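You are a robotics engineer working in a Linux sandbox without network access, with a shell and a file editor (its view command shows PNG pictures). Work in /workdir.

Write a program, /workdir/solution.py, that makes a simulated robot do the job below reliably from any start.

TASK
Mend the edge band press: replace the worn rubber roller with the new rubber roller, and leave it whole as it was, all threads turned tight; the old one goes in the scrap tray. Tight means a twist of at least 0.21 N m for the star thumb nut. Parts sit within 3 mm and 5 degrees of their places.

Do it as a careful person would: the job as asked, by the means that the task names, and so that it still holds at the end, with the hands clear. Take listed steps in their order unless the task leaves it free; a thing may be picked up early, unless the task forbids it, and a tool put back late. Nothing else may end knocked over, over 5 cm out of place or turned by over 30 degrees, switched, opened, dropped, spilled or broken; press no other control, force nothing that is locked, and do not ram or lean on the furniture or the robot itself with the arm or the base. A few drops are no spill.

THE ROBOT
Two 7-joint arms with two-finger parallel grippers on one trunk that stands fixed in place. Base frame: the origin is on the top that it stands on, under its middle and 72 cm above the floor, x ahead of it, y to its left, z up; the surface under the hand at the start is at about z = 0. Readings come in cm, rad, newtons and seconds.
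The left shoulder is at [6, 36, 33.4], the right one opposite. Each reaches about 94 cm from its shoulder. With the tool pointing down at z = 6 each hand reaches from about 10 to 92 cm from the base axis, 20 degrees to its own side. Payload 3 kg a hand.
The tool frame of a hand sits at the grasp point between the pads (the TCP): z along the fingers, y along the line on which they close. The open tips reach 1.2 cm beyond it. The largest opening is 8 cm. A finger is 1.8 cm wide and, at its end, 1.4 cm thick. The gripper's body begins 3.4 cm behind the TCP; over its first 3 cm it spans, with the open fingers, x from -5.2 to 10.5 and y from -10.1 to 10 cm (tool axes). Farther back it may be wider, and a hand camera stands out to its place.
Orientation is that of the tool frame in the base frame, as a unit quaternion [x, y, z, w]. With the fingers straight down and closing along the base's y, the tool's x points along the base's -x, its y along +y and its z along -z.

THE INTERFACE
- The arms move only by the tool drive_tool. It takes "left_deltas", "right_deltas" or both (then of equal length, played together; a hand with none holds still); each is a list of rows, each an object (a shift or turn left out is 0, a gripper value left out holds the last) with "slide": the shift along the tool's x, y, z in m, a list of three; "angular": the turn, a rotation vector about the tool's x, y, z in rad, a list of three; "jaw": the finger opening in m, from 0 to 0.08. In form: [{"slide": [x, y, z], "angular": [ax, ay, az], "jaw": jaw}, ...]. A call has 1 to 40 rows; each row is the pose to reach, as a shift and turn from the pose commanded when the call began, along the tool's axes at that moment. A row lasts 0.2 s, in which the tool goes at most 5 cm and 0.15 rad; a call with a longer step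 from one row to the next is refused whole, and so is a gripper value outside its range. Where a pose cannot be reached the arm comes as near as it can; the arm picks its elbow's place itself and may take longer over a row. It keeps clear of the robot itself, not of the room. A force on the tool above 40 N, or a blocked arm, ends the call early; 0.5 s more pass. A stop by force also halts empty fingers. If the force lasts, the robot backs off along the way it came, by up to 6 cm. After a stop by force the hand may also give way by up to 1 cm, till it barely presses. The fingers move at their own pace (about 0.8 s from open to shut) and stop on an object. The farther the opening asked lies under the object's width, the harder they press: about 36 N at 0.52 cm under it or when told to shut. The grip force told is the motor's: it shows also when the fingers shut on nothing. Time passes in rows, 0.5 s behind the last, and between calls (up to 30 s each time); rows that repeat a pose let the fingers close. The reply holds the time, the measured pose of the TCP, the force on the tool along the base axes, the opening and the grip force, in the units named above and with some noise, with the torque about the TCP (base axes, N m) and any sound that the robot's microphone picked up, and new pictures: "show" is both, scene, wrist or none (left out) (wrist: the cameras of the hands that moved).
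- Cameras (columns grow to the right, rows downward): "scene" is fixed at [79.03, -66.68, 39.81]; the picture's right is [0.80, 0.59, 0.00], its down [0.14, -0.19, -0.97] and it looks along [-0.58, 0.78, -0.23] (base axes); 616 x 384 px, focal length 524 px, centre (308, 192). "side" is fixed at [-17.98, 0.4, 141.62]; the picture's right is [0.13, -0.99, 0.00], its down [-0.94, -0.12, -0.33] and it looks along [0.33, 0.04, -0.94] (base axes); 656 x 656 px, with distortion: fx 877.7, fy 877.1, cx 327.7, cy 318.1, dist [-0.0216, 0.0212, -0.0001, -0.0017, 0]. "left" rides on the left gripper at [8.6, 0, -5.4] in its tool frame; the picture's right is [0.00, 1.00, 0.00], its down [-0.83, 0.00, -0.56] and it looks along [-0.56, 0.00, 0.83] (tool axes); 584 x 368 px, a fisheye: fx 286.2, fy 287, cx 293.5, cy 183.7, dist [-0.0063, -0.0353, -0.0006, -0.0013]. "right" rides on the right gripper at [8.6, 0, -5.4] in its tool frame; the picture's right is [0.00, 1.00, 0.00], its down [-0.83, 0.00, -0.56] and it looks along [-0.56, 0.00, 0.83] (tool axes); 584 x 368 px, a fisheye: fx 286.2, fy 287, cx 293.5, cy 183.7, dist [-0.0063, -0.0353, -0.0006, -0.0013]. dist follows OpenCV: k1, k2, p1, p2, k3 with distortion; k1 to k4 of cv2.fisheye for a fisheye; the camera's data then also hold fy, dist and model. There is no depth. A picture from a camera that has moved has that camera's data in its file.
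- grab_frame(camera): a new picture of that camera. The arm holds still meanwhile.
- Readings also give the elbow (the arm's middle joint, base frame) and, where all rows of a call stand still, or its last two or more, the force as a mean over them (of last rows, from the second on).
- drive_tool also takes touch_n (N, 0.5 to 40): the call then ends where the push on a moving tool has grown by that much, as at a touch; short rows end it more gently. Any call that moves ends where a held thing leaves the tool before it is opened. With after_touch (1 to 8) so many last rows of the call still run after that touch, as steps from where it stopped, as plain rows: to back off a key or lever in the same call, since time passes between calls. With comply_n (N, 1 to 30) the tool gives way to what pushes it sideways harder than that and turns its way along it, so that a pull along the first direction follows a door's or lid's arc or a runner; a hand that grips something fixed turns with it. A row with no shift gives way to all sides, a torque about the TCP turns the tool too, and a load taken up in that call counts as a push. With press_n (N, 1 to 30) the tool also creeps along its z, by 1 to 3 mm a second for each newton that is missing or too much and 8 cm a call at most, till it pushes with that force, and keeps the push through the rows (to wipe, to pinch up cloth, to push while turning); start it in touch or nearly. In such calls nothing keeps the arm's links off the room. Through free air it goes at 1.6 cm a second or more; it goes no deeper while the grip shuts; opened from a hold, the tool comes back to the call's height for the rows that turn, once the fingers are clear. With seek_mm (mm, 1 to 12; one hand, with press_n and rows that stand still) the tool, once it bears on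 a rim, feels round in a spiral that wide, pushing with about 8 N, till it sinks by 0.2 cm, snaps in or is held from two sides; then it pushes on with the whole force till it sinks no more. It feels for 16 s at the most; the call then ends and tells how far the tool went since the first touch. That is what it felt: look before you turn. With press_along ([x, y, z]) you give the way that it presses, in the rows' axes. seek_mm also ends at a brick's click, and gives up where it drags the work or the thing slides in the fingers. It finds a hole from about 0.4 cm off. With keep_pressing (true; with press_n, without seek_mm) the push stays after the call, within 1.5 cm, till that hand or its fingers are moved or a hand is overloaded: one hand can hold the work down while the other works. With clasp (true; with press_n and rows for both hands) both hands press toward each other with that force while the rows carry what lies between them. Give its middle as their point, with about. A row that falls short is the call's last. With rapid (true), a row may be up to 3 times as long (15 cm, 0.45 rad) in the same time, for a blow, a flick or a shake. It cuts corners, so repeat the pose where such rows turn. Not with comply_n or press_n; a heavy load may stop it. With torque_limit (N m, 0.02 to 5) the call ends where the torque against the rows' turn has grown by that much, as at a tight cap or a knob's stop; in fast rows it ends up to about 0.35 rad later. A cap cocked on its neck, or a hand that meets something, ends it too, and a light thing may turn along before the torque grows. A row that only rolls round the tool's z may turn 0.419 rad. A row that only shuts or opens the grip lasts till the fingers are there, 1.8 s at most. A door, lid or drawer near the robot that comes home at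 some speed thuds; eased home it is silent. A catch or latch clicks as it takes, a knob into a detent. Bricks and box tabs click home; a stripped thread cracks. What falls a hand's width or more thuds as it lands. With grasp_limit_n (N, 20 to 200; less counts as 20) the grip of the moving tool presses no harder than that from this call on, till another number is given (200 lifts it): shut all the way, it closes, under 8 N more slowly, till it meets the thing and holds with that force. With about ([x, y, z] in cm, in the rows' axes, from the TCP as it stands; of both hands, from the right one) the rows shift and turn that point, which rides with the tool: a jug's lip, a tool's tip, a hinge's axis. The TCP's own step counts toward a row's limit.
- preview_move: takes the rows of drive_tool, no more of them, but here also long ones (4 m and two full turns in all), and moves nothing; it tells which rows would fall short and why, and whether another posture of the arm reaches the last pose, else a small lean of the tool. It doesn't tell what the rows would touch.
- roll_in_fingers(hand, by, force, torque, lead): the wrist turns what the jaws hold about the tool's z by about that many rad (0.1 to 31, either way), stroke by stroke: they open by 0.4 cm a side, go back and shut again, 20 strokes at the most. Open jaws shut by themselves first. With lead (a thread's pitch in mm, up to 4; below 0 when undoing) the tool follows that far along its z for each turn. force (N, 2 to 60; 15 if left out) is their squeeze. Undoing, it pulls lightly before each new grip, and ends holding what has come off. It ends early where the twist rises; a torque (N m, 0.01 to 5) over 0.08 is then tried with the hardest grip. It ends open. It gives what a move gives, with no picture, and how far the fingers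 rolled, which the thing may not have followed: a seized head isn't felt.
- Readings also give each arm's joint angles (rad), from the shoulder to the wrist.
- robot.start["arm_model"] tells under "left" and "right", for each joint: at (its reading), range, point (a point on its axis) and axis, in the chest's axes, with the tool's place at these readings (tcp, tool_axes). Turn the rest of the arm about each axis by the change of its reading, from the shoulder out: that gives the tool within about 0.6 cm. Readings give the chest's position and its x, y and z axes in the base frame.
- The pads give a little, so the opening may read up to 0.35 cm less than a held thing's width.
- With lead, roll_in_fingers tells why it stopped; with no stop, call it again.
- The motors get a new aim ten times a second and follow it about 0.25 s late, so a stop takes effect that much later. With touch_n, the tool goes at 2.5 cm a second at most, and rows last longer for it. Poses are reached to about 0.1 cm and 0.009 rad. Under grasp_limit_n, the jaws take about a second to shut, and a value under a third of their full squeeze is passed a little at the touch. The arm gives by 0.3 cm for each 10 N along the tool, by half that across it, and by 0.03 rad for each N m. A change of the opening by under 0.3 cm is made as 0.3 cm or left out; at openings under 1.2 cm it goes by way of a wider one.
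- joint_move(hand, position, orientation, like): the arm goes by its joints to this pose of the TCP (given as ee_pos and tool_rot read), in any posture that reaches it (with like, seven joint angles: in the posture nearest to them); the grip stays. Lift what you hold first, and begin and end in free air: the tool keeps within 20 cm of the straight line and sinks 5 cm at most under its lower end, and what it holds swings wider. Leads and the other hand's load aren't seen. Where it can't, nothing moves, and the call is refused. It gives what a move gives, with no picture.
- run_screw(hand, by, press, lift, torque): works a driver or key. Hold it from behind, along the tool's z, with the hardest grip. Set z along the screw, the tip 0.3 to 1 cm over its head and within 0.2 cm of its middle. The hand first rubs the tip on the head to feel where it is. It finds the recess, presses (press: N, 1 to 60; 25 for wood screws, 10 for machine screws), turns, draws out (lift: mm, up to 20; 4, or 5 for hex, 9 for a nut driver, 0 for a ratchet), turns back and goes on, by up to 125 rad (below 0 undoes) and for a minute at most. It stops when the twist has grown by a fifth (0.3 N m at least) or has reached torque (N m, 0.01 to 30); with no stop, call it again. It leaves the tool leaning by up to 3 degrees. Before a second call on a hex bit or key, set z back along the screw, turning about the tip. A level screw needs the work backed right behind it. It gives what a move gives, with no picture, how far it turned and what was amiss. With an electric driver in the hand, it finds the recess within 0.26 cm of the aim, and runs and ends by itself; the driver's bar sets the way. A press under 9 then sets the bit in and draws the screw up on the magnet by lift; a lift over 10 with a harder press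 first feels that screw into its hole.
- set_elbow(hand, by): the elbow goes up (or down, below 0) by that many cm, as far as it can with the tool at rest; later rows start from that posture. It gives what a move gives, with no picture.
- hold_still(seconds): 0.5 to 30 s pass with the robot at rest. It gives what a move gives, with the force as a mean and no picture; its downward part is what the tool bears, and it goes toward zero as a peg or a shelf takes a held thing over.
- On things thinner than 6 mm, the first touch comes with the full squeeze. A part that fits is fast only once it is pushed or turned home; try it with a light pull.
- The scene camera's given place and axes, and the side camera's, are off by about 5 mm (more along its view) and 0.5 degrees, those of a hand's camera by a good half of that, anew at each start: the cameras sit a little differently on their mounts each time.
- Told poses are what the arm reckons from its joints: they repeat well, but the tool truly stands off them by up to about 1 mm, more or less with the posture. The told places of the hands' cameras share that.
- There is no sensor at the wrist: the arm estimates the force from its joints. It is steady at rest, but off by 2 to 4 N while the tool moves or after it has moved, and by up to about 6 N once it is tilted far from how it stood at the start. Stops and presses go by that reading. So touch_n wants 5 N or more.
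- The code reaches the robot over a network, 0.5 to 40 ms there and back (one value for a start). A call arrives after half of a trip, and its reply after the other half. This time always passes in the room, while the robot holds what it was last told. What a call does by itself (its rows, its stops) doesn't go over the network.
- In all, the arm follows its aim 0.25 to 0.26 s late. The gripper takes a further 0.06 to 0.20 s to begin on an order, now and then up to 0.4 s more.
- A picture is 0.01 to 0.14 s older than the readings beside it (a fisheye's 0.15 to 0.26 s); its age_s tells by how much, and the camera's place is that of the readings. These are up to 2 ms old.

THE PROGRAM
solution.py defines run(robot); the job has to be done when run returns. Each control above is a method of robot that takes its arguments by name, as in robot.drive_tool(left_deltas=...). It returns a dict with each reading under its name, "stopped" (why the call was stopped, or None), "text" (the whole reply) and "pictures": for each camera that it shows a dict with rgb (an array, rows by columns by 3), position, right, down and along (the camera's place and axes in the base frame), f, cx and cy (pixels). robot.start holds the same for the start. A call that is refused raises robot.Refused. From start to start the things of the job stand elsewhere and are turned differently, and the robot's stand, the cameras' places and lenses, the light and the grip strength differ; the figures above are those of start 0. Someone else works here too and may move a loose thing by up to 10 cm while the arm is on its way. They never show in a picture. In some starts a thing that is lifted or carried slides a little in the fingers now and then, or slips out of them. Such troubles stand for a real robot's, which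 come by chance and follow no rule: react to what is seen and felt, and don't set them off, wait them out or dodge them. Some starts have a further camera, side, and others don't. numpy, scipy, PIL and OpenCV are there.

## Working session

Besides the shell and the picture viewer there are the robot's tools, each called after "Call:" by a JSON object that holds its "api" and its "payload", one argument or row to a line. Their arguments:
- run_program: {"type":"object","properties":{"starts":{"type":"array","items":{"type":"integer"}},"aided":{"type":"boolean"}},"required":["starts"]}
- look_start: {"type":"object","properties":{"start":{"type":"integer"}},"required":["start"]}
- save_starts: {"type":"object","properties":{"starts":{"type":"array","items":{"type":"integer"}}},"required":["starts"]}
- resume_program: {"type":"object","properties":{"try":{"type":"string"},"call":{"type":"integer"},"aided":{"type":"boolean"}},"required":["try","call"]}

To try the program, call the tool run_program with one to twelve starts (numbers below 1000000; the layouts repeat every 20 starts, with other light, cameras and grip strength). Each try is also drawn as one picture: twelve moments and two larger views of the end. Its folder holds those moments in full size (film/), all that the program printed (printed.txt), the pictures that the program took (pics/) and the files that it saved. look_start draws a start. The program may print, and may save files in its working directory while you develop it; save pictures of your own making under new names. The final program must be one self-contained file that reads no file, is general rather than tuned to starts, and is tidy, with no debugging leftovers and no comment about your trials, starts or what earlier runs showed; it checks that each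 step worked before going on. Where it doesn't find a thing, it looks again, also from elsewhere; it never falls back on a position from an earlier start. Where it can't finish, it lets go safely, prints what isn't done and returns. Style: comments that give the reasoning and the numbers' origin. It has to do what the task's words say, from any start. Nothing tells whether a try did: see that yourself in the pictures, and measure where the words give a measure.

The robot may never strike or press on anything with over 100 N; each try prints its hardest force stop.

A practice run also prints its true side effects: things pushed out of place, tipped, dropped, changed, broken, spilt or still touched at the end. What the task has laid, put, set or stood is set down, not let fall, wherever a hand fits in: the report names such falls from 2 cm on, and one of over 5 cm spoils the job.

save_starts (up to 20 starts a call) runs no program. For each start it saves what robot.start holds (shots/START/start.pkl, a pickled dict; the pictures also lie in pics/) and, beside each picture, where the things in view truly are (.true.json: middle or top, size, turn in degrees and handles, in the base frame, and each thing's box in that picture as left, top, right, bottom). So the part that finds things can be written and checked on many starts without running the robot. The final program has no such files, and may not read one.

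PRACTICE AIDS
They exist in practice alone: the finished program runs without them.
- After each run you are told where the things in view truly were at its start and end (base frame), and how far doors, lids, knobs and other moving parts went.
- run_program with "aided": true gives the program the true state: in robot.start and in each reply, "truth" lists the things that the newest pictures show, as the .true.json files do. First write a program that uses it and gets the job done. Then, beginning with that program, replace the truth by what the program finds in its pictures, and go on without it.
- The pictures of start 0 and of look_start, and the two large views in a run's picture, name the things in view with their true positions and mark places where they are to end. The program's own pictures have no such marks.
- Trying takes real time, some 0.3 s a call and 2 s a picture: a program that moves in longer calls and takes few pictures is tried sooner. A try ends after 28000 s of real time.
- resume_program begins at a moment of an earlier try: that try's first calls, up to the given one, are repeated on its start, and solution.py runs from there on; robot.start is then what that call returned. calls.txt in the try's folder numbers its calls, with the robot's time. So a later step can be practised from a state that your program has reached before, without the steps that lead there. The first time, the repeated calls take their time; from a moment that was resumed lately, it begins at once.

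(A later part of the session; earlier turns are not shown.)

```bash
cd /workdir; cat > tools_truth.py <<'E'
import json,glob,pickle
def things(s):
    out=[]
    for f in sorted(glob.glob(f'shots/{s}/pics/*.true.json')):
        for t in json.load(open(f))['things']:
            key=(t['name'],tuple(t.get('centre',t.get('top'))))
            if key not in [(o['name'],tuple(o.get('centre',o.get('top')))) for o in out]: out.append(t)
    return out
if __name__=='__main__':
  for s in range(20):
    d=pickle.load(open(f'shots/{s}/start.pkl','rb'))
    print('==',s,list(d['pictures']),d['left_ee_pos'],d['right_ee_pos'],d['chest position'],d['pictures']['scene']['position'], d['pictures'].get('side',{}).get('position'))
    for t in things(s):
        print('   ',t['name'],t.get('centre',t.get('top')),t['size'],t['yaw'],t.get('foot_top_z'))
E
python tools_truth.py | head -330
```

```text
== 0 ['scene', 'right', 'left', 'side'] [60.17, 31.46, 37.97] [64.2, -13.93, 40.53] [-0.01, 0.01, 33.38] [ 79.03 -66.68  39.81] [-17.98   0.4  141.62]
    steel roller [22.9, 13.0, 6.8] [4.4, 4.2, 5.2] -90.0 [4.2, 9.4]
    steel roller [22.9, 3.0, 6.8] [4.4, 4.2, 5.2] -90.0 [4.2, 9.4]
    new rubber roller [15.7, -11.3, 3.8] [4.4, 4.4, 4.0] 124.0 [1.8, 5.8]
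    brass collar [22.9, 8.0, 8.8] [2.8, 2.7, 1.2] -90.0 [8.2, 9.4]
    roller yoke [22.9, 8.0, 9.8] [22.8, 2.8, 0.8] -90.0 [9.4, 10.2]
    spacer sleeve [22.9, 17.8, 11.1] [2.0, 1.9, 1.8] -90.0 [10.2, 12.0]
    spacer sleeve [22.9, -1.8, 11.1] [2.0, 1.9, 1.8] -90.0 [10.2, 12.0]
    finger guard [22.9, 8.0, 12.3] [23.6, 5.2, 0.5] -90.0 [12.0, 12.5]
    star thumb nut [22.9, 17.8, 13.6] [3.2, 3.2, 2.1] -90.0 [12.5, 14.6]
    star thumb nut [22.9, -1.8, 13.6] [3.2, 3.2, 2.1] -90.0 [12.5, 14.6]
    worn rubber roller [22.9, 8.0, 6.2] [4.4, 4.4, 4.0] -90.0 [4.2, 8.2]
    scrap [23.9, -24.0, 2.2] [11.4, 9.4] -90.0 None
    lid [76.0, 6.0, 23.6] [3.5, 3.5, 2.2] 70.0 [22.5, 24.7]
    press leaflet [59.4, 30.5, 13.3] [42.0, 19.3, 26.5] -90.0 [0.0, 26.5]
    hinge leaflet [59.4, -14.5, 13.3] [42.0, 19.3, 26.5] -90.0 [0.0, 26.5]
    white spirit bottle [76.0, 6.0, 12.2] [7.6, 7.6, 24.3] 70.0 [0.0, 24.3]
== 1 ['scene', 'right', 'left', 'side'] [36.07, 52.08, 43.11] [55.28, 2.0, 35.47] [0.01, 0.0, 33.41] [94.19 75.75 46.59] [-12.41  17.69 145.77]
    steel roller [22.9, 23.0, 6.8] [4.4, 4.2, 5.2] -90.0 [4.2, 9.4]
    steel roller [22.9, 13.0, 6.8] [4.4, 4.2, 5.2] -90.0 [4.2, 9.4]
    new rubber roller [19.9, -1.0, 3.8] [4.4, 4.4, 4.0] -90.0 [1.8, 5.8]
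    brass collar [22.9, 18.0, 8.8] [2.8, 2.7, 1.2] -90.0 [8.2, 9.4]
    roller yoke [22.9, 18.0, 9.8] [22.8, 2.8, 0.8] -90.0 [9.4, 10.2]
    spacer sleeve [22.9, 27.8, 11.1] [2.0, 1.9, 1.8] -90.0 [10.2, 12.0]
    spacer sleeve [22.9, 8.2, 11.1] [2.0, 1.9, 1.8] -90.0 [10.2, 12.0]
    finger guard [22.9, 18.0, 12.3] [23.6, 5.2, 0.5] -90.0 [12.0, 12.5]
    star thumb nut [22.9, 27.8, 13.6] [3.2, 3.2, 2.1] -90.0 [12.5, 14.6]
    star thumb nut [22.9, 8.2, 13.6] [3.2, 3.2, 2.1] -90.0 [12.5, 14.6]
    worn rubber roller [22.9, 18.0, 6.2] [4.4, 4.4, 4.0] -90.0 [4.2, 8.2]
    scrap [23.9, -14.0, 2.2] [11.4, 9.4] -90.0 None
    lid [76.0, 16.0, 23.6] [3.5, 3.5, 2.2] 70.0 [22.5, 24.7]
    hinge leaflet [59.4, -4.5, 13.3] [42.0, 19.3, 26.5] -90.0 [0.0, 26.5]
    white spirit bottle [76.0, 16.0, 12.2] [7.6, 7.6, 24.3] 70.0 [0.0, 24.3]
    press leaflet [59.4, 40.5, 13.3] [42.0, 19.3, 26.5] -90.0 [0.0, 26.5]
== 2 ['scene', 'right', 'left', 'side'] [49.81, 38.83, 42.1] [55.17, -2.35, 32.25] [-0.0, 0.01, 33.4] [ 81.09 -63.85  37.02] [ -4.72  11.29 114.38]
    steel roller [27.9, 18.0, 6.8] [4.4, 4.2, 5.2] -90.0 [4.2, 9.4]
    steel roller [27.9, 8.0, 6.8] [4.4, 4.2, 5.2] -90.0 [4.2, 9.4]
    new rubber roller [19.8, -5.6, 3.8] [4.4, 4.4, 4.0] -106.0 [1.8, 5.8]
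    brass collar [27.9, 13.0, 8.8] [2.8, 2.7, 1.2] -90.0 [8.2, 9.4]
    roller yoke [27.9, 13.0, 9.8] [22.8, 2.8, 0.8] -90.0 [9.4, 10.2]
    spacer sleeve [27.9, 22.8, 11.1] [2.0, 1.9, 1.8] -90.0 [10.2, 12.0]
    spacer sleeve [27.9, 3.2, 11.1] [2.0, 1.9, 1.8] -90.0 [10.2, 12.0]
    finger guard [27.9, 13.0, 12.3] [23.6, 5.2, 0.5] -90.0 [12.0, 12.5]
    star thumb nut [27.9, 22.8, 13.6] [3.2, 3.2, 2.1] -90.0 [12.5, 14.6]
    star thumb nut [27.9, 3.2, 13.6] [3.2, 3.2, 2.1] -90.0 [12.5, 14.6]
    worn rubber roller [27.9, 13.0, 6.2] [4.4, 4.4, 4.0] -90.0 [4.2, 8.2]
    scrap [28.9, -19.0, 2.2] [11.4, 9.4] -90.0 None
    hinge leaflet [64.4, -9.5, 13.3] [42.0, 19.3, 26.5] -90.0 [0.0, 26.5]
    lid [81.0, 11.0, 23.6] [3.5, 3.5, 2.2] 70.0 [22.5, 24.7]
    white spirit bottle [81.0, 11.0, 12.2] [7.6, 7.6, 24.3] 70.0 [0.0, 24.3]
    press leaflet [64.4, 35.5, 13.3] [42.0, 19.3, 26.5] -90.0 [0.0, 26.5]
== 3 ['scene', 'right', 'left', 'side'] [42.51, 52.04, 34.13] [48.45, 1.87, 35.67] [0.0, 0.01, 33.39] [-39.07 -50.94  38.85] [-81.85 -98.02  87.48]
    steel roller [22.9, 23.0, 6.8] [4.4, 4.2, 5.2] -90.0 [4.2, 9.4]
    steel roller [22.9, 13.0, 6.8] [4.4, 4.2, 5.2] -90.0 [4.2, 9.4]
    new rubber roller [22.9, -3.7, 3.8] [4.4, 4.4, 4.0] 96.0 [1.8, 5.8]
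    brass collar [22.9, 18.0, 8.8] [2.8, 2.7, 1.2] -90.0 [8.2, 9.4]
    roller yoke [22.9, 18.0, 9.8] [22.8, 2.8, 0.8] -90.0 [9.4, 10.2]
    spacer sleeve [22.9, 27.8, 11.1] [2.0, 1.9, 1.8] -90.0 [10.2, 12.0]
    spacer sleeve [22.9, 8.2, 11.1] [2.0, 1.9, 1.8] -90.0 [10.2, 12.0]
    finger guard [22.9, 18.0, 12.3] [23.6, 5.2, 0.5] -90.0 [12.0, 12.5]
    star thumb nut [22.9, 27.8, 13.6] [3.2, 3.2, 2.1] -90.0 [12.5, 14.6]
    star thumb nut [22.9, 8.2, 13.6] [3.2, 3.2, 2.1] -90.0 [12.5, 14.6]
    worn rubber roller [22.9, 18.0, 6.2] [4.4, 4.4, 4.0] -90.0 [4.2, 8.2]
    scrap [23.9, -14.0, 2.2] [11.4, 9.4] -90.0 None
    hinge leaflet [59.4, -4.5, 13.3] [42.0, 19.3, 26.5] -90.0 [0.0, 26.5]
    press leaflet [59.4, 40.5, 13.3] [42.0, 19.3, 26.5] -90.0 [0.0, 26.5]
    lid [76.0, 16.0, 23.6] [3.5, 3.5, 2.2] 70.0 [22.5, 24.7]
    white spirit bottle [76.0, 16.0, 12.2] [7.6, 7.6, 24.3] 70.0 [0.0, 24.3]
== 4 ['scene', 'right', 'left', 'side'] [55.27, 26.7, 34.42] [58.47, -26.16, 39.24] [-0.01, 0.01, 33.41] [130.71 -24.2   96.06] [ -7.02 -36.51  95.97]
    steel roller [27.9, 13.0, 6.8] [4.4, 4.2, 5.2] -90.0 [4.2, 9.4]
    steel roller [27.9, 3.0, 6.8] [4.4, 4.2, 5.2] -90.0 [4.2, 9.4]
    new rubber roller [32.5, -12.5, 3.8] [4.4, 4.4, 4.0] -171.0 [1.8, 5.8]
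    brass collar [27.9, 8.0, 8.8] [2.8, 2.7, 1.2] -90.0 [8.2, 9.4]
    roller yoke [27.9, 8.0, 9.8] [22.8, 2.8, 0.8] -90.0 [9.4, 10.2]
    finger guard [27.9, 8.0, 12.3] [23.6, 5.2, 0.5] -90.0 [12.0, 12.5]
    star thumb nut [27.9, 17.8, 13.6] [3.2, 3.2, 2.1] -90.0 [12.5, 14.6]
    star thumb nut [27.9, -1.8, 13.6] [3.2, 3.2, 2.1] -90.0 [12.5, 14.6]
    worn rubber roller [27.9, 8.0, 6.2] [4.4, 4.4, 4.0] -90.0 [4.2, 8.2]
    scrap [28.9, -24.0, 2.2] [11.4, 9.4] -90.0 None
    press leaflet [64.4, 30.5, 13.3] [42.0, 19.3, 26.5] -90.0 [0.0, 26.5]
    hinge leaflet [64.4, -14.5, 13.3] [42.0, 19.3, 26.5] -90.0 [0.0, 26.5]
    lid [81.0, 6.0, 23.6] [3.5, 3.5, 2.2] 70.0 [22.5, 24.7]
    white spirit bottle [81.0, 6.0, 12.2] [7.6, 7.6, 24.3] 70.0 [0.0, 24.3]
    press job board [36.9, 8.0, 1.9] [86.0, 35.0, 3.8] -90.0 [0.0, 3.8]
== 5 ['scene', 'right', 'left', 'side'] [55.49, 37.3, 33.41] [53.62, -10.65, 32.69] [0.01, 0.01, 33.42] [102.44  13.21  80.03] [-36.76 -57.12  42.33]
    steel roller [27.9, 18.0, 6.8] [4.4, 4.2, 5.2] -90.0 [4.2, 9.4]
    steel roller [27.9, 8.0, 6.8] [4.4, 4.2, 5.2] -90.0 [4.2, 9.4]
    new rubber roller [20.7, -8.2, 3.8] [4.4, 4.4, 4.0] -132.0 [1.8, 5.8]
    brass collar [27.9, 13.0, 8.8] [2.8, 2.7, 1.2] -90.0 [8.2, 9.4]
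    roller yoke [27.9, 13.0, 9.8] [22.8, 2.8, 0.8] -90.0 [9.4, 10.2]
    spacer sleeve [27.9, 22.8, 11.1] [2.0, 1.9, 1.8] -90.0 [10.2, 12.0]
    spacer sleeve [27.9, 3.2, 11.1] [2.0, 1.9, 1.8] -90.0 [10.2, 12.0]
    finger guard [27.9, 13.0, 12.3] [23.6, 5.2, 0.5] -90.0 [12.0, 12.5]
    star thumb nut [27.9, 22.8, 13.6] [3.2, 3.2, 2.1] -90.0 [12.5, 14.6]
    star thumb nut [27.9, 3.2, 13.6] [3.2, 3.2, 2.1] -90.0 [12.5, 14.6]
    worn rubber roller [27.9, 13.0, 6.2] [4.4, 4.4, 4.0] -90.0 [4.2, 8.2]
    scrap [28.9, -19.0, 2.2] [11.4, 9.4] -90.0 None
    hinge leaflet [64.4, -9.5, 13.3] [42.0, 19.3, 26.5] -90.0 [0.0, 26.5]
    press leaflet [64.4, 35.5, 13.3] [42.0, 19.3, 26.5] -90.0 [0.0, 26.5]
    lid [81.0, 11.0, 23.6] [3.5, 3.5, 2.2] 70.0 [22.5, 24.7]
    scrap tray [28.9, -19.0, 3.6] [12.0, 10.0, 3.5] -90.0 [1.8, 5.3]
== 6 ['scene', 'right', 'left', 'side'] [35.1, 51.42, 43.06] [48.41, 3.47, 38.38] [-0.01, -0.03, 33.4] [-37.89 -37.27  70.88] [ 70.12 -56.79  43.94]
    steel roller [22.9, 23.0, 6.8] [4.4, 4.2, 5.2] -90.0 [4.2, 9.4]
    steel roller [22.9, 13.0, 6.8] [4.4, 4.2, 5.2] -90.0 [4.2, 9.4]
    new rubber roller [15.1, 1.4, 3.8] [4.4, 4.4, 4.0] 167.0 [1.8, 5.8]
    brass collar [22.9, 18.0, 8.8] [2.8, 2.7, 1.2] -90.0 [8.2, 9.4]
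    roller yoke [22.9, 18.0, 9.8] [22.8, 2.8, 0.8] -90.0 [9.4, 10.2]
    spacer sleeve [22.9, 27.8, 11.1] [2.0, 1.9, 1.8] -90.0 [10.2, 12.0]
    spacer sleeve [22.9, 8.2, 11.1] [2.0, 1.9, 1.8] -90.0 [10.2, 12.0]
    finger guard [22.9, 18.0, 12.3] [23.6, 5.2, 0.5] -90.0 [12.0, 12.5]
    star thumb nut [22.9, 27.8, 13.6] [3.2, 3.2, 2.1] -90.0 [12.5, 14.6]
    star thumb nut [22.9, 8.2, 13.6] [3.2, 3.2, 2.1] -90.0 [12.5, 14.6]
    worn rubber roller [22.9, 18.0, 6.2] [4.4, 4.4, 4.0] -90.0 [4.2, 8.2]
    scrap [27.2, -7.4, 2.2] [11.4, 9.4] 51.0 None
    hinge leaflet [59.4, -4.5, 13.3] [42.0, 19.3, 26.5] -90.0 [0.0, 26.5]
    lid [76.0, 16.0, 23.6] [3.5, 3.5, 2.2] 70.0 [22.5, 24.7]
    white spirit bottle [76.0, 16.0, 12.2] [7.6, 7.6, 24.3] 70.0 [0.0, 24.3]
    scrap tray [27.2, -7.4, 3.6] [12.0, 10.0, 3.5] 51.0 [1.8, 5.3]
== 7 ['scene', 'right', 'left', 'side'] [65.29, 23.26, 39.18] [47.33, -20.05, 37.73] [-0.01, -0.01, 33.4] [-10.01  -1.16  88.68] [ 80.34 -63.65  48.41]
    steel roller [27.9, 8.0, 6.8] [4.4, 4.2, 5.2] -90.0 [4.2, 9.4]
    steel roller [27.9, -2.0, 6.8] [4.4, 4.2, 5.2] -90.0 [4.2, 9.4]
    new rubber roller [15.2, -18.4, 2.2] [4.4, 4.4, 4.0] 94.0 [-0.6, 5.0]
    brass collar [27.9, 3.0, 8.8] [2.8, 2.7, 1.2] -90.0 [8.2, 9.4]
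    roller yoke [27.9, 3.0, 9.8] [22.8, 2.8, 0.8] -90.0 [9.4, 10.2]
    spacer sleeve [27.9, -6.8, 11.1] [2.0, 1.9, 1.8] -90.0 [10.2, 12.0]
    finger guard [27.9, 3.0, 12.3] [23.6, 5.2, 0.5] -90.0 [12.0, 12.5]
    star thumb nut [27.9, 12.8, 13.6] [3.2, 3.2, 2.1] -90.0 [12.5, 14.6]
    star thumb nut [27.9, -6.8, 13.6] [3.2, 3.2, 2.1] -90.0 [12.5, 14.6]
    worn rubber roller [27.9, 3.0, 6.2] [4.4, 4.4, 4.0] -90.0 [4.2, 8.2]
    scrap [29.9, -21.3, 2.2] [11.4, 9.4] 6.0 None
    press leaflet [64.4, 25.5, 13.3] [42.0, 19.3, 26.5] -90.0 [0.0, 26.5]
    lid [81.0, 1.0, 23.6] [3.5, 3.5, 2.2] 70.0 [22.5, 24.7]
    hinge leaflet [64.4, -19.5, 13.3] [42.0, 19.3, 26.5] -90.0 [0.0, 26.5]
    scrap tray [29.9, -21.3, 3.6] [12.0, 10.0, 3.5] 6.0 [1.8, 5.3]
    white spirit bottle [81.0, 1.0, 12.2] [7.6, 7.6, 24.3] 70.0 [0.0, 24.3]
== 8 ['scene', 'right', 'left', 'side'] [49.01, 31.11, 32.24] [63.37, -16.06, 40.92] [0.01, 0.0, 33.4] [ 83.84 -62.03  38.7 ] [ -2.42  -0.46 107.58]
    steel roller [27.9, 18.0, 6.8] [4.4, 4.2, 5.2] -90.0 [4.2, 9.4]
    steel roller [27.9, 8.0, 6.8] [4.4, 4.2, 5.2] -90.0 [4.2, 9.4]
    new rubber roller [26.1, -8.3, 3.8] [4.4, 4.4, 4.0] -45.0 [1.8, 5.8]
    brass collar [27.9, 13.0, 8.8] [2.8, 2.7, 1.2] -90.0 [8.2, 9.4]
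    roller yoke [27.9, 13.0, 9.8] [22.8, 2.8, 0.8] -90.0 [9.4, 10.2]
    spacer sleeve [27.9, 22.8, 11.1] [2.0, 1.9, 1.8] -90.0 [10.2, 12.0]
    spacer sleeve [27.9, 3.2, 11.1] [2.0, 1.9, 1.8] -90.0 [10.2, 12.0]
    finger guard [27.9, 13.0, 12.3] [23.6, 5.2, 0.5] -90.0 [12.0, 12.5]
    star thumb nut [27.9, 22.8, 13.6] [3.2, 3.2, 2.1] -90.0 [12.5, 14.6]
    star thumb nut [27.9, 3.2, 13.6] [3.2, 3.2, 2.1] -90.0 [12.5, 14.6]
    worn rubber roller [27.9, 13.0, 6.2] [4.4, 4.4, 4.0] -90.0 [4.2, 8.2]
    scrap [28.9, -19.0, 2.2] [11.4, 9.4] -90.0 None
    press leaflet [64.4, 35.5, 13.3] [42.0, 19.3, 26.5] -90.0 [0.0, 26.5]
    hinge leaflet [64.4, -9.5, 13.3] [42.0, 19.3, 26.5] -90.0 [0.0, 26.5]
    lid [81.0, 11.0, 23.6] [3.5, 3.5, 2.2] 70.0 [22.5, 24.7]
    press job board [36.9, 13.0, 1.9] [86.0, 35.0, 3.8] -90.0 [0.0, 3.8]
== 9 ['scene', 'right', 'left', 'side'] [42.04, 52.41, 37.52] [55.36, 8.24, 33.19] [0.01, -0.01, 33.4] [-35.73 -44.11  53.09] [-85.98 -94.21  77.37]
    steel roller [22.9, 23.0, 6.8] [4.4, 4.2, 5.2] -90.0 [4.2, 9.4]
    steel roller [22.9, 13.0, 6.8] [4.4, 4.2, 5.2] -90.0 [4.2, 9.4]
    new rubber roller [27.5, -2.9, 3.8] [4.4, 4.4, 4.0] -19.0 [1.8, 5.8]
    brass collar [22.9, 18.0, 8.8] [2.8, 2.7, 1.2] -90.0 [8.2, 9.4]
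    roller yoke [22.9, 18.0, 9.8] [22.8, 2.8, 0.8] -90.0 [9.4, 10.2]
    spacer sleeve [22.9, 27.8, 11.1] [2.0, 1.9, 1.8] -90.0 [10.2, 12.0]
    spacer sleeve [22.9, 8.2, 11.1] [2.0, 1.9, 1.8] -90.0 [10.2, 12.0]
    finger guard [22.9, 18.0, 12.3] [23.6, 5.2, 0.5] -90.0 [12.0, 12.5]
    star thumb nut [22.9, 27.8, 13.6] [3.2, 3.2, 2.1] -90.0 [12.5, 14.6]
    star thumb nut [22.9, 8.2, 13.6] [3.2, 3.2, 2.1] -90.0 [12.5, 14.6]
    worn rubber roller [22.9, 18.0, 6.2] [4.4, 4.4, 4.0] -90.0 [4.2, 8.2]
    scrap [23.9, -14.0, 2.2] [11.4, 9.4] -90.0 None
    lid [76.0, 16.0, 23.6] [3.5, 3.5, 2.2] 70.0 [22.5, 24.7]
    hinge leaflet [59.4, -4.5, 13.3] [42.0, 19.3, 26.5] -90.0 [0.0, 26.5]
    white spirit bottle [76.0, 16.0, 12.2] [7.6, 7.6, 24.3] 70.0 [0.0, 24.3]
    press leaflet [59.4, 40.5, 13.3] [42.0, 19.3, 26.5] -90.0 [0.0, 26.5]
== 10 ['scene', 'right', 'left', 'side'] [46.16, 32.49, 33.03] [48.44, -2.89, 32.79] [-0.0, -0.01, 33.42] [101.07  29.9   79.47] [ -1.17 -11.34 111.3 ]
    steel roller [27.9, 18.0, 6.8] [4.4, 4.2, 5.2] -90.0 [4.2, 9.4]
    steel roller [27.9, 8.0, 6.8] [4.4, 4.2, 5.2] -90.0 [4.2, 9.4]
    new rubber roller [22.8, -9.0, 3.8] [4.4, 4.4, 4.0] -108.0 [1.8, 5.8]
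    brass collar [27.9, 13.0, 8.8] [2.8, 2.7, 1.2] -90.0 [8.2, 9.4]
    roller yoke [27.9, 13.0, 9.8] [22.8, 2.8, 0.8] -90.0 [9.4, 10.2]
    finger guard [27.9, 13.0, 12.3] [23.6, 5.2, 0.5] -90.0 [12.0, 12.5]
    star thumb nut [27.9, 22.8, 13.6] [3.2, 3.2, 2.1] -90.0 [12.5, 14.6]
    star thumb nut [27.9, 3.2, 13.6] [3.2, 3.2, 2.1] -90.0 [12.5, 14.6]
    worn rubber roller [27.9, 13.0, 6.2] [4.4, 4.4, 4.0] -90.0 [4.2, 8.2]
    scrap [28.9, -19.0, 2.2] [11.4, 9.4] -90.0 None
    hinge leaflet [64.4, -9.5, 13.3] [42.0, 19.3, 26.5] -90.0 [0.0, 26.5]
    press leaflet [64.4, 35.5, 13.3] [42.0, 19.3, 26.5] -90.0 [0.0, 26.5]
    lid [81.0, 11.0, 23.6] [3.5, 3.5, 2.2] 70.0 [22.5, 24.7]
    press job board [36.9, 13.0, 1.9] [86.0, 35.0, 3.8] -90.0 [0.0, 3.8]
    scrap tray [28.9, -19.0, 3.6] [12.0, 10.0, 3.5] -90.0 [1.8, 5.3]
    press base [27.4, 13.0, 7.8] [25.0, 11.0, 12.0] -90.0 [1.8, 13.8]
== 11 ['scene', 'right', 'left', 'side'] [43.28, 39.52, 33.18] [48.34, -3.98, 42.8] [-0.01, 0.01, 33.4] [108.09 -28.86  50.76] [  1.92  -6.22 111.48]
    steel roller [27.9, 18.0, 6.8] [4.4, 4.2, 5.2] -90.0 [4.2, 9.4]
    steel roller [27.9, 8.0, 6.8] [4.4, 4.2, 5.2] -90.0 [4.2, 9.4]
    new rubber roller [29.9, -4.7, 3.8] [4.4, 4.4, 4.0] -95.0 [1.8, 5.8]
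    brass collar [27.9, 13.0, 8.8] [2.8, 2.7, 1.2] -90.0 [8.2, 9.4]
    roller yoke [27.9, 13.0, 9.8] [22.8, 2.8, 0.8] -90.0 [9.4, 10.2]
    spacer sleeve [27.9, 22.8, 11.1] [2.0, 1.9, 1.8] -90.0 [10.2, 12.0]
    spacer sleeve [27.9, 3.2, 11.1] [2.0, 1.9, 1.8] -90.0 [10.2, 12.0]
    finger guard [27.9, 13.0, 12.3] [23.6, 5.2, 0.5] -90.0 [12.0, 12.5]
    star thumb nut [27.9, 22.8, 13.6] [3.2, 3.2, 2.1] -90.0 [12.5, 14.6]
    star thumb nut [27.9, 3.2, 13.6] [3.2, 3.2, 2.1] -90.0 [12.5, 14.6]
    worn rubber roller [27.9, 13.0, 6.2] [4.4, 4.4, 4.0] -90.0 [4.2, 8.2]
    scrap [28.9, -19.0, 2.2] [11.4, 9.4] -90.0 None
    press leaflet [64.4, 35.5, 13.3] [42.0, 19.3, 26.5] -90.0 [0.0, 26.5]
    hinge leaflet [64.4, -9.5, 13.3] [42.0, 19.3, 26.5] -90.0 [0.0, 26.5]
    lid [81.0, 11.0, 23.6] [3.5, 3.5, 2.2] 70.0 [22.5, 24.7]
    press job board [36.9, 13.0, 1.9] [86.0, 35.0, 3.8] -90.0 [0.0, 3.8]
== 12 ['scene', 'right', 'left', 'side'] [46.04, 39.59, 32.97] [66.7, -12.29, 40.07] [0.01, -0.01, 33.4] [100.3   51.32  73.09] [-0.14 71.87 83.3 ]
    steel roller [27.9, 18.0, 6.8] [4.4, 4.2, 5.2] -90.0 [4.2, 9.4]
    steel roller [27.9, 8.0, 6.8] [4.4, 4.2, 5.2] -90.0 [4.2, 9.4]
    new rubber roller [33.3, -4.7, 3.8] [4.4, 4.4, 4.0] 143.0 [1.8, 5.8]
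    roller yoke [27.9, 13.0, 9.8] [22.8, 2.8, 0.8] -90.0 [9.4, 10.2]
    finger guard [27.9, 13.0, 12.3] [23.6, 5.2, 0.5] -90.0 [12.0, 12.5]
    star thumb nut [27.9, 22.8, 13.6] [3.2, 3.2, 2.1] -90.0 [12.5, 14.6]
    star thumb nut [27.9, 3.2, 13.6] [3.2, 3.2, 2.1] -90.0 [12.5, 14.6]
    worn rubber roller [27.9, 13.0, 6.2] [4.4, 4.4, 4.0] -90.0 [4.2, 8.2]
    scrap [28.9, -19.0, 2.2] [11.4, 9.4] -90.0 None
    press leaflet [64.4, 35.5, 13.3] [42.0, 19.3, 26.5] -90.0 [0.0, 26.5]
    lid [81.0, 11.0, 23.6] [3.5, 3.5, 2.2] 70.0 [22.5, 24.7]
    hinge leaflet [64.4, -9.5, 13.3] [42.0, 19.3, 26.5] -90.0 [0.0, 26.5]
    white spirit bottle [81.0, 11.0, 12.2] [7.6, 7.6, 24.3] 70.0 [0.0, 24.3]
    press job board [36.9, 13.0, 1.9] [86.0, 35.0, 3.8] -90.0 [0.0, 3.8]
    press base [27.4, 13.0, 7.8] [25.0, 11.0, 12.0] -90.0 [1.8, 13.8]
    rough pine batten [86.0, -23.2, 1.4] [42.0, 3.0, 2.8] 90.0 [0.0, 2.8]
== 13 ['scene', 'right', 'left', 'side'] [40.55, 45.52, 42.29] [48.49, 1.85, 41.64] [-0.01, 0.0, 33.4] [ 85.44 -49.84  41.2 ] [ -1.51   6.16 110.87]
    steel roller [27.9, 28.0, 6.8] [4.4, 4.2, 5.2] -90.0 [4.2, 9.4]
    steel roller [27.9, 18.0, 6.8] [4.4, 4.2, 5.2] -90.0 [4.2, 9.4]
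    new rubber roller [37.1, 18.8, 3.8] [4.4, 4.4, 4.0] -66.0 [1.8, 5.8]
    brass collar [27.9, 23.0, 8.8] [2.8, 2.7, 1.2] -90.0 [8.2, 9.4]
    roller yoke [27.9, 23.0, 9.8] [22.8, 2.8, 0.8] -90.0 [9.4, 10.2]
    spacer sleeve [27.9, 32.8, 11.1] [2.0, 1.9, 1.8] -90.0 [10.2, 12.0]
    spacer sleeve [27.9, 13.2, 11.1] [2.0, 1.9, 1.8] -90.0 [10.2, 12.0]
    finger guard [27.9, 23.0, 12.3] [23.6, 5.2, 0.5] -90.0 [12.0, 12.5]
    star thumb nut [27.9, 32.8, 13.6] [3.2, 3.2, 2.1] -90.0 [12.5, 14.6]
    star thumb nut [27.9, 13.2, 13.6] [3.2, 3.2, 2.1] -90.0 [12.5, 14.6]
    worn rubber roller [27.9, 23.0, 6.2] [4.4, 4.4, 4.0] -90.0 [4.2, 8.2]
    scrap [28.9, -9.0, 2.2] [11.4, 9.4] -90.0 None
    hinge leaflet [64.4, 0.5, 13.3] [42.0, 19.3, 26.5] -90.0 [0.0, 26.5]
    press leaflet [64.4, 45.5, 13.3] [42.0, 19.3, 26.5] -90.0 [0.0, 26.5]
    lid [81.0, 21.0, 23.6] [3.5, 3.5, 2.2] 70.0 [22.5, 24.7]
    scrap tray [28.9, -9.0, 3.6] [12.0, 10.0, 3.5] -90.0 [1.8, 5.3]
== 14 ['scene', 'right', 'left', 'side'] [55.47, 40.65, 35.76] [54.21, -2.48, 35.12] [0.0, -0.01, 33.39] [ 91.06 -54.6   44.08] [ -5.26  15.3  111.47]
    steel roller [27.9, 18.0, 6.8] [4.4, 4.2, 5.2] -90.0 [4.2, 9.4]
    steel roller [27.9, 8.0, 6.8] [4.4, 4.2, 5.2] -90.0 [4.2, 9.4]
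    new rubber roller [28.2, -3.7, 3.8] [4.4, 4.4, 4.0] -73.0 [1.8, 5.8]
    brass collar [27.9, 13.0, 8.8] [2.8, 2.7, 1.2] -90.0 [8.2, 9.4]
    roller yoke [27.9, 13.0, 9.8] [22.8, 2.8, 0.8] -90.0 [9.4, 10.2]
    spacer sleeve [27.9, 22.8, 11.1] [2.0, 1.9, 1.8] -90.0 [10.2, 12.0]
    spacer sleeve [27.9, 3.2, 11.1] [2.0, 1.9, 1.8] -90.0 [10.2, 12.0]
    finger guard [27.9, 13.0, 12.3] [23.6, 5.2, 0.5] -90.0 [12.0, 12.5]
    star thumb nut [27.9, 22.8, 13.6] [3.2, 3.2, 2.1] -90.0 [12.5, 14.6]
    star thumb nut [27.9, 3.2, 13.6] [3.2, 3.2, 2.1] -90.0 [12.5, 14.6]
    worn rubber roller [27.9, 13.0, 6.2] [4.4, 4.4, 4.0] -90.0 [4.2, 8.2]
    scrap [28.9, -19.0, 2.2] [11.4, 9.4] -90.0 None
    press leaflet [64.7, 37.4, 13.3] [42.0, 19.3, 26.5] -90.0 [0.0, 26.5]
    hinge leaflet [64.4, -9.5, 13.3] [42.0, 19.3, 26.5] -90.0 [0.0, 26.5]
    lid [81.0, 11.0, 23.6] [3.5, 3.5, 2.2] 70.0 [22.5, 24.7]
    white spirit bottle [81.0, 11.0, 12.2] [7.6, 7.6, 24.3] 70.0 [0.0, 24.3]
== 15 ['scene', 'right', 'left', 'side'] [44.47, 39.81, 33.19] [68.44, -13.2, 40.38] [0.0, 0.01, 33.39] [115.84  34.61  59.1 ] [-21.27 -43.7  120.28]
    steel roller [27.9, 18.0, 6.8] [4.4, 4.2, 5.2] -90.0 [4.2, 9.4]
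    steel roller [27.9, 8.0, 6.8] [4.4, 4.2, 5.2] -90.0 [4.2, 9.4]
    new rubber roller [36.3, -3.7, 3.8] [4.4, 4.4, 4.0] -101.0 [1.8, 5.8]
    brass collar [27.9, 13.0, 8.8] [2.8, 2.7, 1.2] -90.0 [8.2, 9.4]
    roller yoke [27.9, 13.0, 9.8] [22.8, 2.8, 0.8] -90.0 [9.4, 10.2]
    spacer sleeve [27.9, 22.8, 11.1] [2.0, 1.9, 1.8] -90.0 [10.2, 12.0]
    finger guard [27.9, 13.0, 12.3] [23.6, 5.2, 0.5] -90.0 [12.0, 12.5]
    star thumb nut [27.9, 22.8, 13.6] [3.2, 3.2, 2.1] -90.0 [12.5, 14.6]
    star thumb nut [27.9, 3.2, 13.6] [3.2, 3.2, 2.1] -90.0 [12.5, 14.6]
    worn rubber roller [27.9, 13.0, 6.2] [4.4, 4.4, 4.0] -90.0 [4.2, 8.2]
    scrap [28.9, -19.0, 2.2] [11.4, 9.4] -90.0 None
    press leaflet [64.4, 35.5, 13.3] [42.0, 19.3, 26.5] -90.0 [0.0, 26.5]
    lid [81.0, 11.0, 23.6] [3.5, 3.5, 2.2] 70.0 [22.5, 24.7]
    hinge leaflet [64.4, -9.5, 13.3] [42.0, 19.3, 26.5] -90.0 [0.0, 26.5]
    white spirit bottle [81.0, 11.0, 12.2] [7.6, 7.6, 24.3] 70.0 [0.0, 24.3]
    press job board [36.9, 13.0, 1.9] [86.0, 35.0, 3.8] -90.0 [0.0, 3.8]
== 16 ['scene', 'right', 'left', 'side'] [54.16, 43.51, 37.46] [67.13, -16.37, 36.86] [-0.0, 0.01, 33.41] [-9.86  0.71 88.75] [ 82.82 -62.84  39.52]
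    steel roller [27.9, 18.0, 6.8] [4.4, 4.2, 5.2] -90.0 [4.2, 9.4]
    steel roller [27.9, 8.0, 6.8] [4.4, 4.2, 5.2] -90.0 [4.2, 9.4]
    new rubber roller [30.6, -5.4, 3.8] [4.4, 4.4, 4.0] 41.0 [1.8, 5.8]
    brass collar [27.9, 13.0, 8.8] [2.8, 2.7, 1.2] -90.0 [8.2, 9.4]
    roller yoke [27.9, 13.0, 9.8] [22.8, 2.8, 0.8] -90.0 [9.4, 10.2]
    spacer sleeve [27.9, 22.8, 11.1] [2.0, 1.9, 1.8] -90.0 [10.2, 12.0]
    spacer sleeve [27.9, 3.2, 11.1] [2.0, 1.9, 1.8] -90.0 [10.2, 12.0]
    finger guard [27.9, 13.0, 12.3] [23.6, 5.2, 0.5] -90.0 [12.0, 12.5]
    star thumb nut [27.9, 22.8, 13.6] [3.2, 3.2, 2.1] -90.0 [12.5, 14.6]
    star thumb nut [27.9, 3.2, 13.6] [3.2, 3.2, 2.1] -90.0 [12.5, 14.6]
    worn rubber roller [27.9, 13.0, 6.2] [4.4, 4.4, 4.0] -90.0 [4.2, 8.2]
    scrap [28.9, -19.0, 2.2] [11.4, 9.4] -90.0 None
    hinge leaflet [64.4, -9.5, 13.3] [42.0, 19.3, 26.5] -90.0 [0.0, 26.5]
    press leaflet [64.4, 35.5, 13.3] [42.0, 19.3, 26.5] -90.0 [0.0, 26.5]
    lid [81.0, 11.0, 23.6] [3.5, 3.5, 2.2] 70.0 [22.5, 24.7]
    rough pine batten [86.0, -23.2, 1.4] [42.0, 3.0, 2.8] 90.0 [0.0, 2.8]
== 17 ['scene', 'right', 'left', 'side'] [63.85, 28.42, 41.21] [49.37, -28.72, 39.26] [-0.01, -0.01, 33.41] [133.64  18.89  94.13] [ -0.19 -15.44 106.87]
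    steel roller [27.9, 8.0, 6.8] [4.4, 4.2, 5.2] -90.0 [4.2, 9.4]
    steel roller [27.9, -2.0, 6.8] [4.4, 4.2, 5.2] -90.0 [4.2, 9.4]
    new rubber roller [34.1, -18.3, 3.8] [4.4, 4.4, 4.0] -110.0 [1.8, 5.8]
    brass collar [27.9, 3.0, 8.8] [2.8, 2.7, 1.2] -90.0 [8.2, 9.4]
    roller yoke [27.9, 3.0, 9.8] [22.8, 2.8, 0.8] -90.0 [9.4, 10.2]
    finger guard [27.9, 3.0, 12.3] [23.6, 5.2, 0.5] -90.0 [12.0, 12.5]
    star thumb nut [27.9, 12.8, 13.6] [3.2, 3.2, 2.1] -90.0 [12.5, 14.6]
    star thumb nut [27.9, -6.8, 13.6] [3.2, 3.2, 2.1] -90.0 [12.5, 14.6]
    worn rubber roller [27.9, 3.0, 6.2] [4.4, 4.4, 4.0] -90.0 [4.2, 8.2]
    scrap [21.1, -22.6, 2.2] [11.4, 9.4] 146.0 None
    press leaflet [64.4, 25.5, 13.3] [42.0, 19.3, 26.5] -90.0 [0.0, 26.5]
    hinge leaflet [64.4, -19.5, 13.3] [42.0, 19.3, 26.5] -90.0 [0.0, 26.5]
    lid [81.0, 1.0, 23.6] [3.5, 3.5, 2.2] 70.0 [22.5, 24.7]
== 18 ['scene', 'right', 'left', 'side'] [57.98, 37.37, 40.66] [59.68, -11.92, 40.74] [0.0, 0.0, 33.41] [119.08 -66.29  71.3 ] [  2.51 -68.33  58.1 ]
    steel roller [27.9, 18.0, 6.8] [4.4, 4.2, 5.2] -90.0 [4.2, 9.4]
    steel roller [27.9, 8.0, 6.8] [4.4, 4.2, 5.2] -90.0 [4.2, 9.4]
    new rubber roller [27.8, -3.2, 3.8] [4.4, 4.4, 4.0] 88.0 [1.8, 5.8]
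    brass collar [27.9, 13.0, 8.8] [2.8, 2.7, 1.2] -90.0 [8.2, 9.4]
    roller yoke [27.9, 13.0, 9.8] [22.8, 2.8, 0.8] -90.0 [9.4, 10.2]
    spacer sleeve [27.9, 3.2, 11.1] [2.0, 1.9, 1.8] -90.0 [10.2, 12.0]
    finger guard [27.9, 13.0, 12.3] [23.6, 5.2, 0.5] -90.0 [12.0, 12.5]
    star thumb nut [27.9, 22.8, 13.6] [3.2, 3.2, 2.1] -90.0 [12.5, 14.6]
    star thumb nut [27.9, 3.2, 13.6] [3.2, 3.2, 2.1] -90.0 [12.5, 14.6]
    worn rubber roller [27.9, 13.0, 6.2] [4.4, 4.4, 4.0] -90.0 [4.2, 8.2]
    scrap [28.9, -19.0, 2.2] [11.4, 9.4] -90.0 None
    hinge leaflet [64.4, -9.5, 13.3] [42.0, 19.3, 26.5] -90.0 [0.0, 26.5]
    press leaflet [64.4, 35.5, 13.3] [42.0, 19.3, 26.5] -90.0 [0.0, 26.5]
    lid [81.0, 11.0, 23.6] [3.5, 3.5, 2.2] 70.0 [22.5, 24.7]
    white spirit bottle [81.0, 11.0, 12.2] [7.6, 7.6, 24.3] 70.0 [0.0, 24.3]
== 19 ['scene', 'right', 'left', 'side'] [51.6, 31.51, 33.08] [48.18, -5.76, 41.75] [0.01, -0.01, 33.4] [113.7   -6.35  53.49] [-23.48 -32.02  93.82]
    steel roller [27.9, 18.0, 6.8] [4.4, 4.2, 5.2] -90.0 [4.2, 9.4]
    steel roller [27.9, 8.0, 6.8] [4.4, 4.2, 5.2] -90.0 [4.2, 9.4]
    new rubber roller [15.9, -12.2, 2.1] [4.4, 4.4, 4.0] -92.0 [-0.6, 4.8]
    brass collar [27.9, 13.0, 8.8] [2.8, 2.7, 1.2] -90.0 [8.2, 9.4]
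    roller yoke [27.9, 13.0, 9.8] [22.8, 2.8, 0.8] -90.0 [9.4, 10.2]
    spacer sleeve [27.9, 22.8, 11.1] [2.0, 1.9, 1.8] -90.0 [10.2, 12.0]
    spacer sleeve [27.9, 3.2, 11.1] [2.0, 1.9, 1.8] -90.0 [10.2, 12.0]
    finger guard [27.9, 13.0, 12.3] [23.6, 5.2, 0.5] -90.0 [12.0, 12.5]
    star thumb nut [27.9, 22.8, 13.6] [3.2, 3.2, 2.1] -90.0 [12.5, 14.6]
    star thumb nut [27.9, 3.2, 13.6] [3.2, 3.2, 2.1] -90.0 [12.5, 14.6]
    worn rubber roller [27.9, 13.0, 6.2] [4.4, 4.4, 4.0] -90.0 [4.2, 8.2]
```

```bash
cd /workdir; python - <<'E'
from tools_truth import *
for s in range(20):
    T=things(s)
    g=[t for t in T if t['name']=='finger guard'][0]
    r=[t for t in T if t['name']=='new rubber roller'][0]
    sc=[t for t in T if t['name']=='scrap'][0]
    others=[(t['name'],t['centre'],t['size']) for t in T if t['name'] in ('press job board','press base')]
    print(s,g['centre'],'roller',r['centre'],r['tilt'],r['yaw'],'scrap',sc['top'],sc['yaw'],others)
print(sorted({t['name'] for s in range(20) for t in things(s)}))
E
python - <<'E'
from PIL import Image
import numpy as np
for name,rng in (('a',range(0,10)),('b',range(10,20))):
    W=Image.new('RGB',(616*3,384*4))
    for i,s in enumerate(rng):
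        W.paste(Image.open(f'/workdir/shots/{s}/pics/000_scene.png'),((i%3)*616,(i//3)*384))
    W.save(f'/workdir/pics/scene_{name}.png')
E
```

```text
0 [22.9, 8.0, 12.3] roller [15.7, -11.3, 3.8] 0 124.0 scrap [23.9, -24.0, 2.2] -90.0 []
1 [22.9, 18.0, 12.3] roller [19.9, -1.0, 3.8] 0 -90.0 scrap [23.9, -14.0, 2.2] -90.0 []
2 [27.9, 13.0, 12.3] roller [19.8, -5.6, 3.8] 0 -106.0 scrap [28.9, -19.0, 2.2] -90.0 []
3 [22.9, 18.0, 12.3] roller [22.9, -3.7, 3.8] 0 96.0 scrap [23.9, -14.0, 2.2] -90.0 []
4 [27.9, 8.0, 12.3] roller [32.5, -12.5, 3.8] 0 -171.0 scrap [28.9, -24.0, 2.2] -90.0 [('press job board', [36.9, 8.0, 1.9], [86.0, 35.0, 3.8])]
5 [27.9, 13.0, 12.3] roller [20.7, -8.2, 3.8] 0 -132.0 scrap [28.9, -19.0, 2.2] -90.0 []
6 [22.9, 18.0, 12.3] roller [15.1, 1.4, 3.8] 0 167.0 scrap [27.2, -7.4, 2.2] 51.0 []
7 [27.9, 3.0, 12.3] roller [15.2, -18.4, 2.2] 90 94.0 scrap [29.9, -21.3, 2.2] 6.0 []
8 [27.9, 13.0, 12.3] roller [26.1, -8.3, 3.8] 0 -45.0 scrap [28.9, -19.0, 2.2] -90.0 [('press job board', [36.9, 13.0, 1.9], [86.0, 35.0, 3.8])]
9 [22.9, 18.0, 12.3] roller [27.5, -2.9, 3.8] 0 -19.0 scrap [23.9, -14.0, 2.2] -90.0 []
10 [27.9, 13.0, 12.3] roller [22.8, -9.0, 3.8] 0 -108.0 scrap [28.9, -19.0, 2.2] -90.0 [('press job board', [36.9, 13.0, 1.9], [86.0, 35.0, 3.8]), ('press base', [27.4, 13.0, 7.8], [25.0, 11.0, 12.0])]
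11 [27.9, 13.0, 12.3] roller [29.9, -4.7, 3.8] 0 -95.0 scrap [28.9, -19.0, 2.2] -90.0 [('press job board', [36.9, 13.0, 1.9], [86.0, 35.0, 3.8])]
12 [27.9, 13.0, 12.3] roller [33.3, -4.7, 3.8] 0 143.0 scrap [28.9, -19.0, 2.2] -90.0 [('press job board', [36.9, 13.0, 1.9], [86.0, 35.0, 3.8]), ('press base', [27.4, 13.0, 7.8], [25.0, 11.0, 12.0])]
13 [27.9, 23.0, 12.3] roller [37.1, 18.8, 3.8] 0 -66.0 scrap [28.9, -9.0, 2.2] -90.0 []
14 [27.9, 13.0, 12.3] roller [28.2, -3.7, 3.8] 0 -73.0 scrap [28.9, -19.0, 2.2] -90.0 []
15 [27.9, 13.0, 12.3] roller [36.3, -3.7, 3.8] 0 -101.0 scrap [28.9, -19.0, 2.2] -90.0 [('press job board', [36.9, 13.0, 1.9], [86.0, 35.0, 3.8])]
16 [27.9, 13.0, 12.3] roller [30.6, -5.4, 3.8] 0 41.0 scrap [28.9, -19.0, 2.2] -90.0 []
17 [27.9, 3.0, 12.3] roller [34.1, -18.3, 3.8] 0 -110.0 scrap [21.1, -22.6, 2.2] 146.0 []
18 [27.9, 13.0, 12.3] roller [27.8, -3.2, 3.8] 0 88.0 scrap [28.9, -19.0, 2.2] -90.0 []
19 [27.9, 13.0, 12.3] roller [15.9, -12.2, 2.1] 90 -92.0 scrap [28.9, -19.0, 2.2] -90.0 [('press job board', [36.9, 13.0, 1.9], [86.0, 35.0, 3.8])]
['brass collar', 'finger guard', 'hinge leaflet', 'lid', 'new rubber roller', 'press base', 'press job board', 'press leaflet', 'roller yoke', 'rough pine batten', 'scrap', 'scrap tray', 'spacer sleeve', 'star thumb nut', 'steel roller', 'white spirit bottle', 'worn rubber roller']
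```

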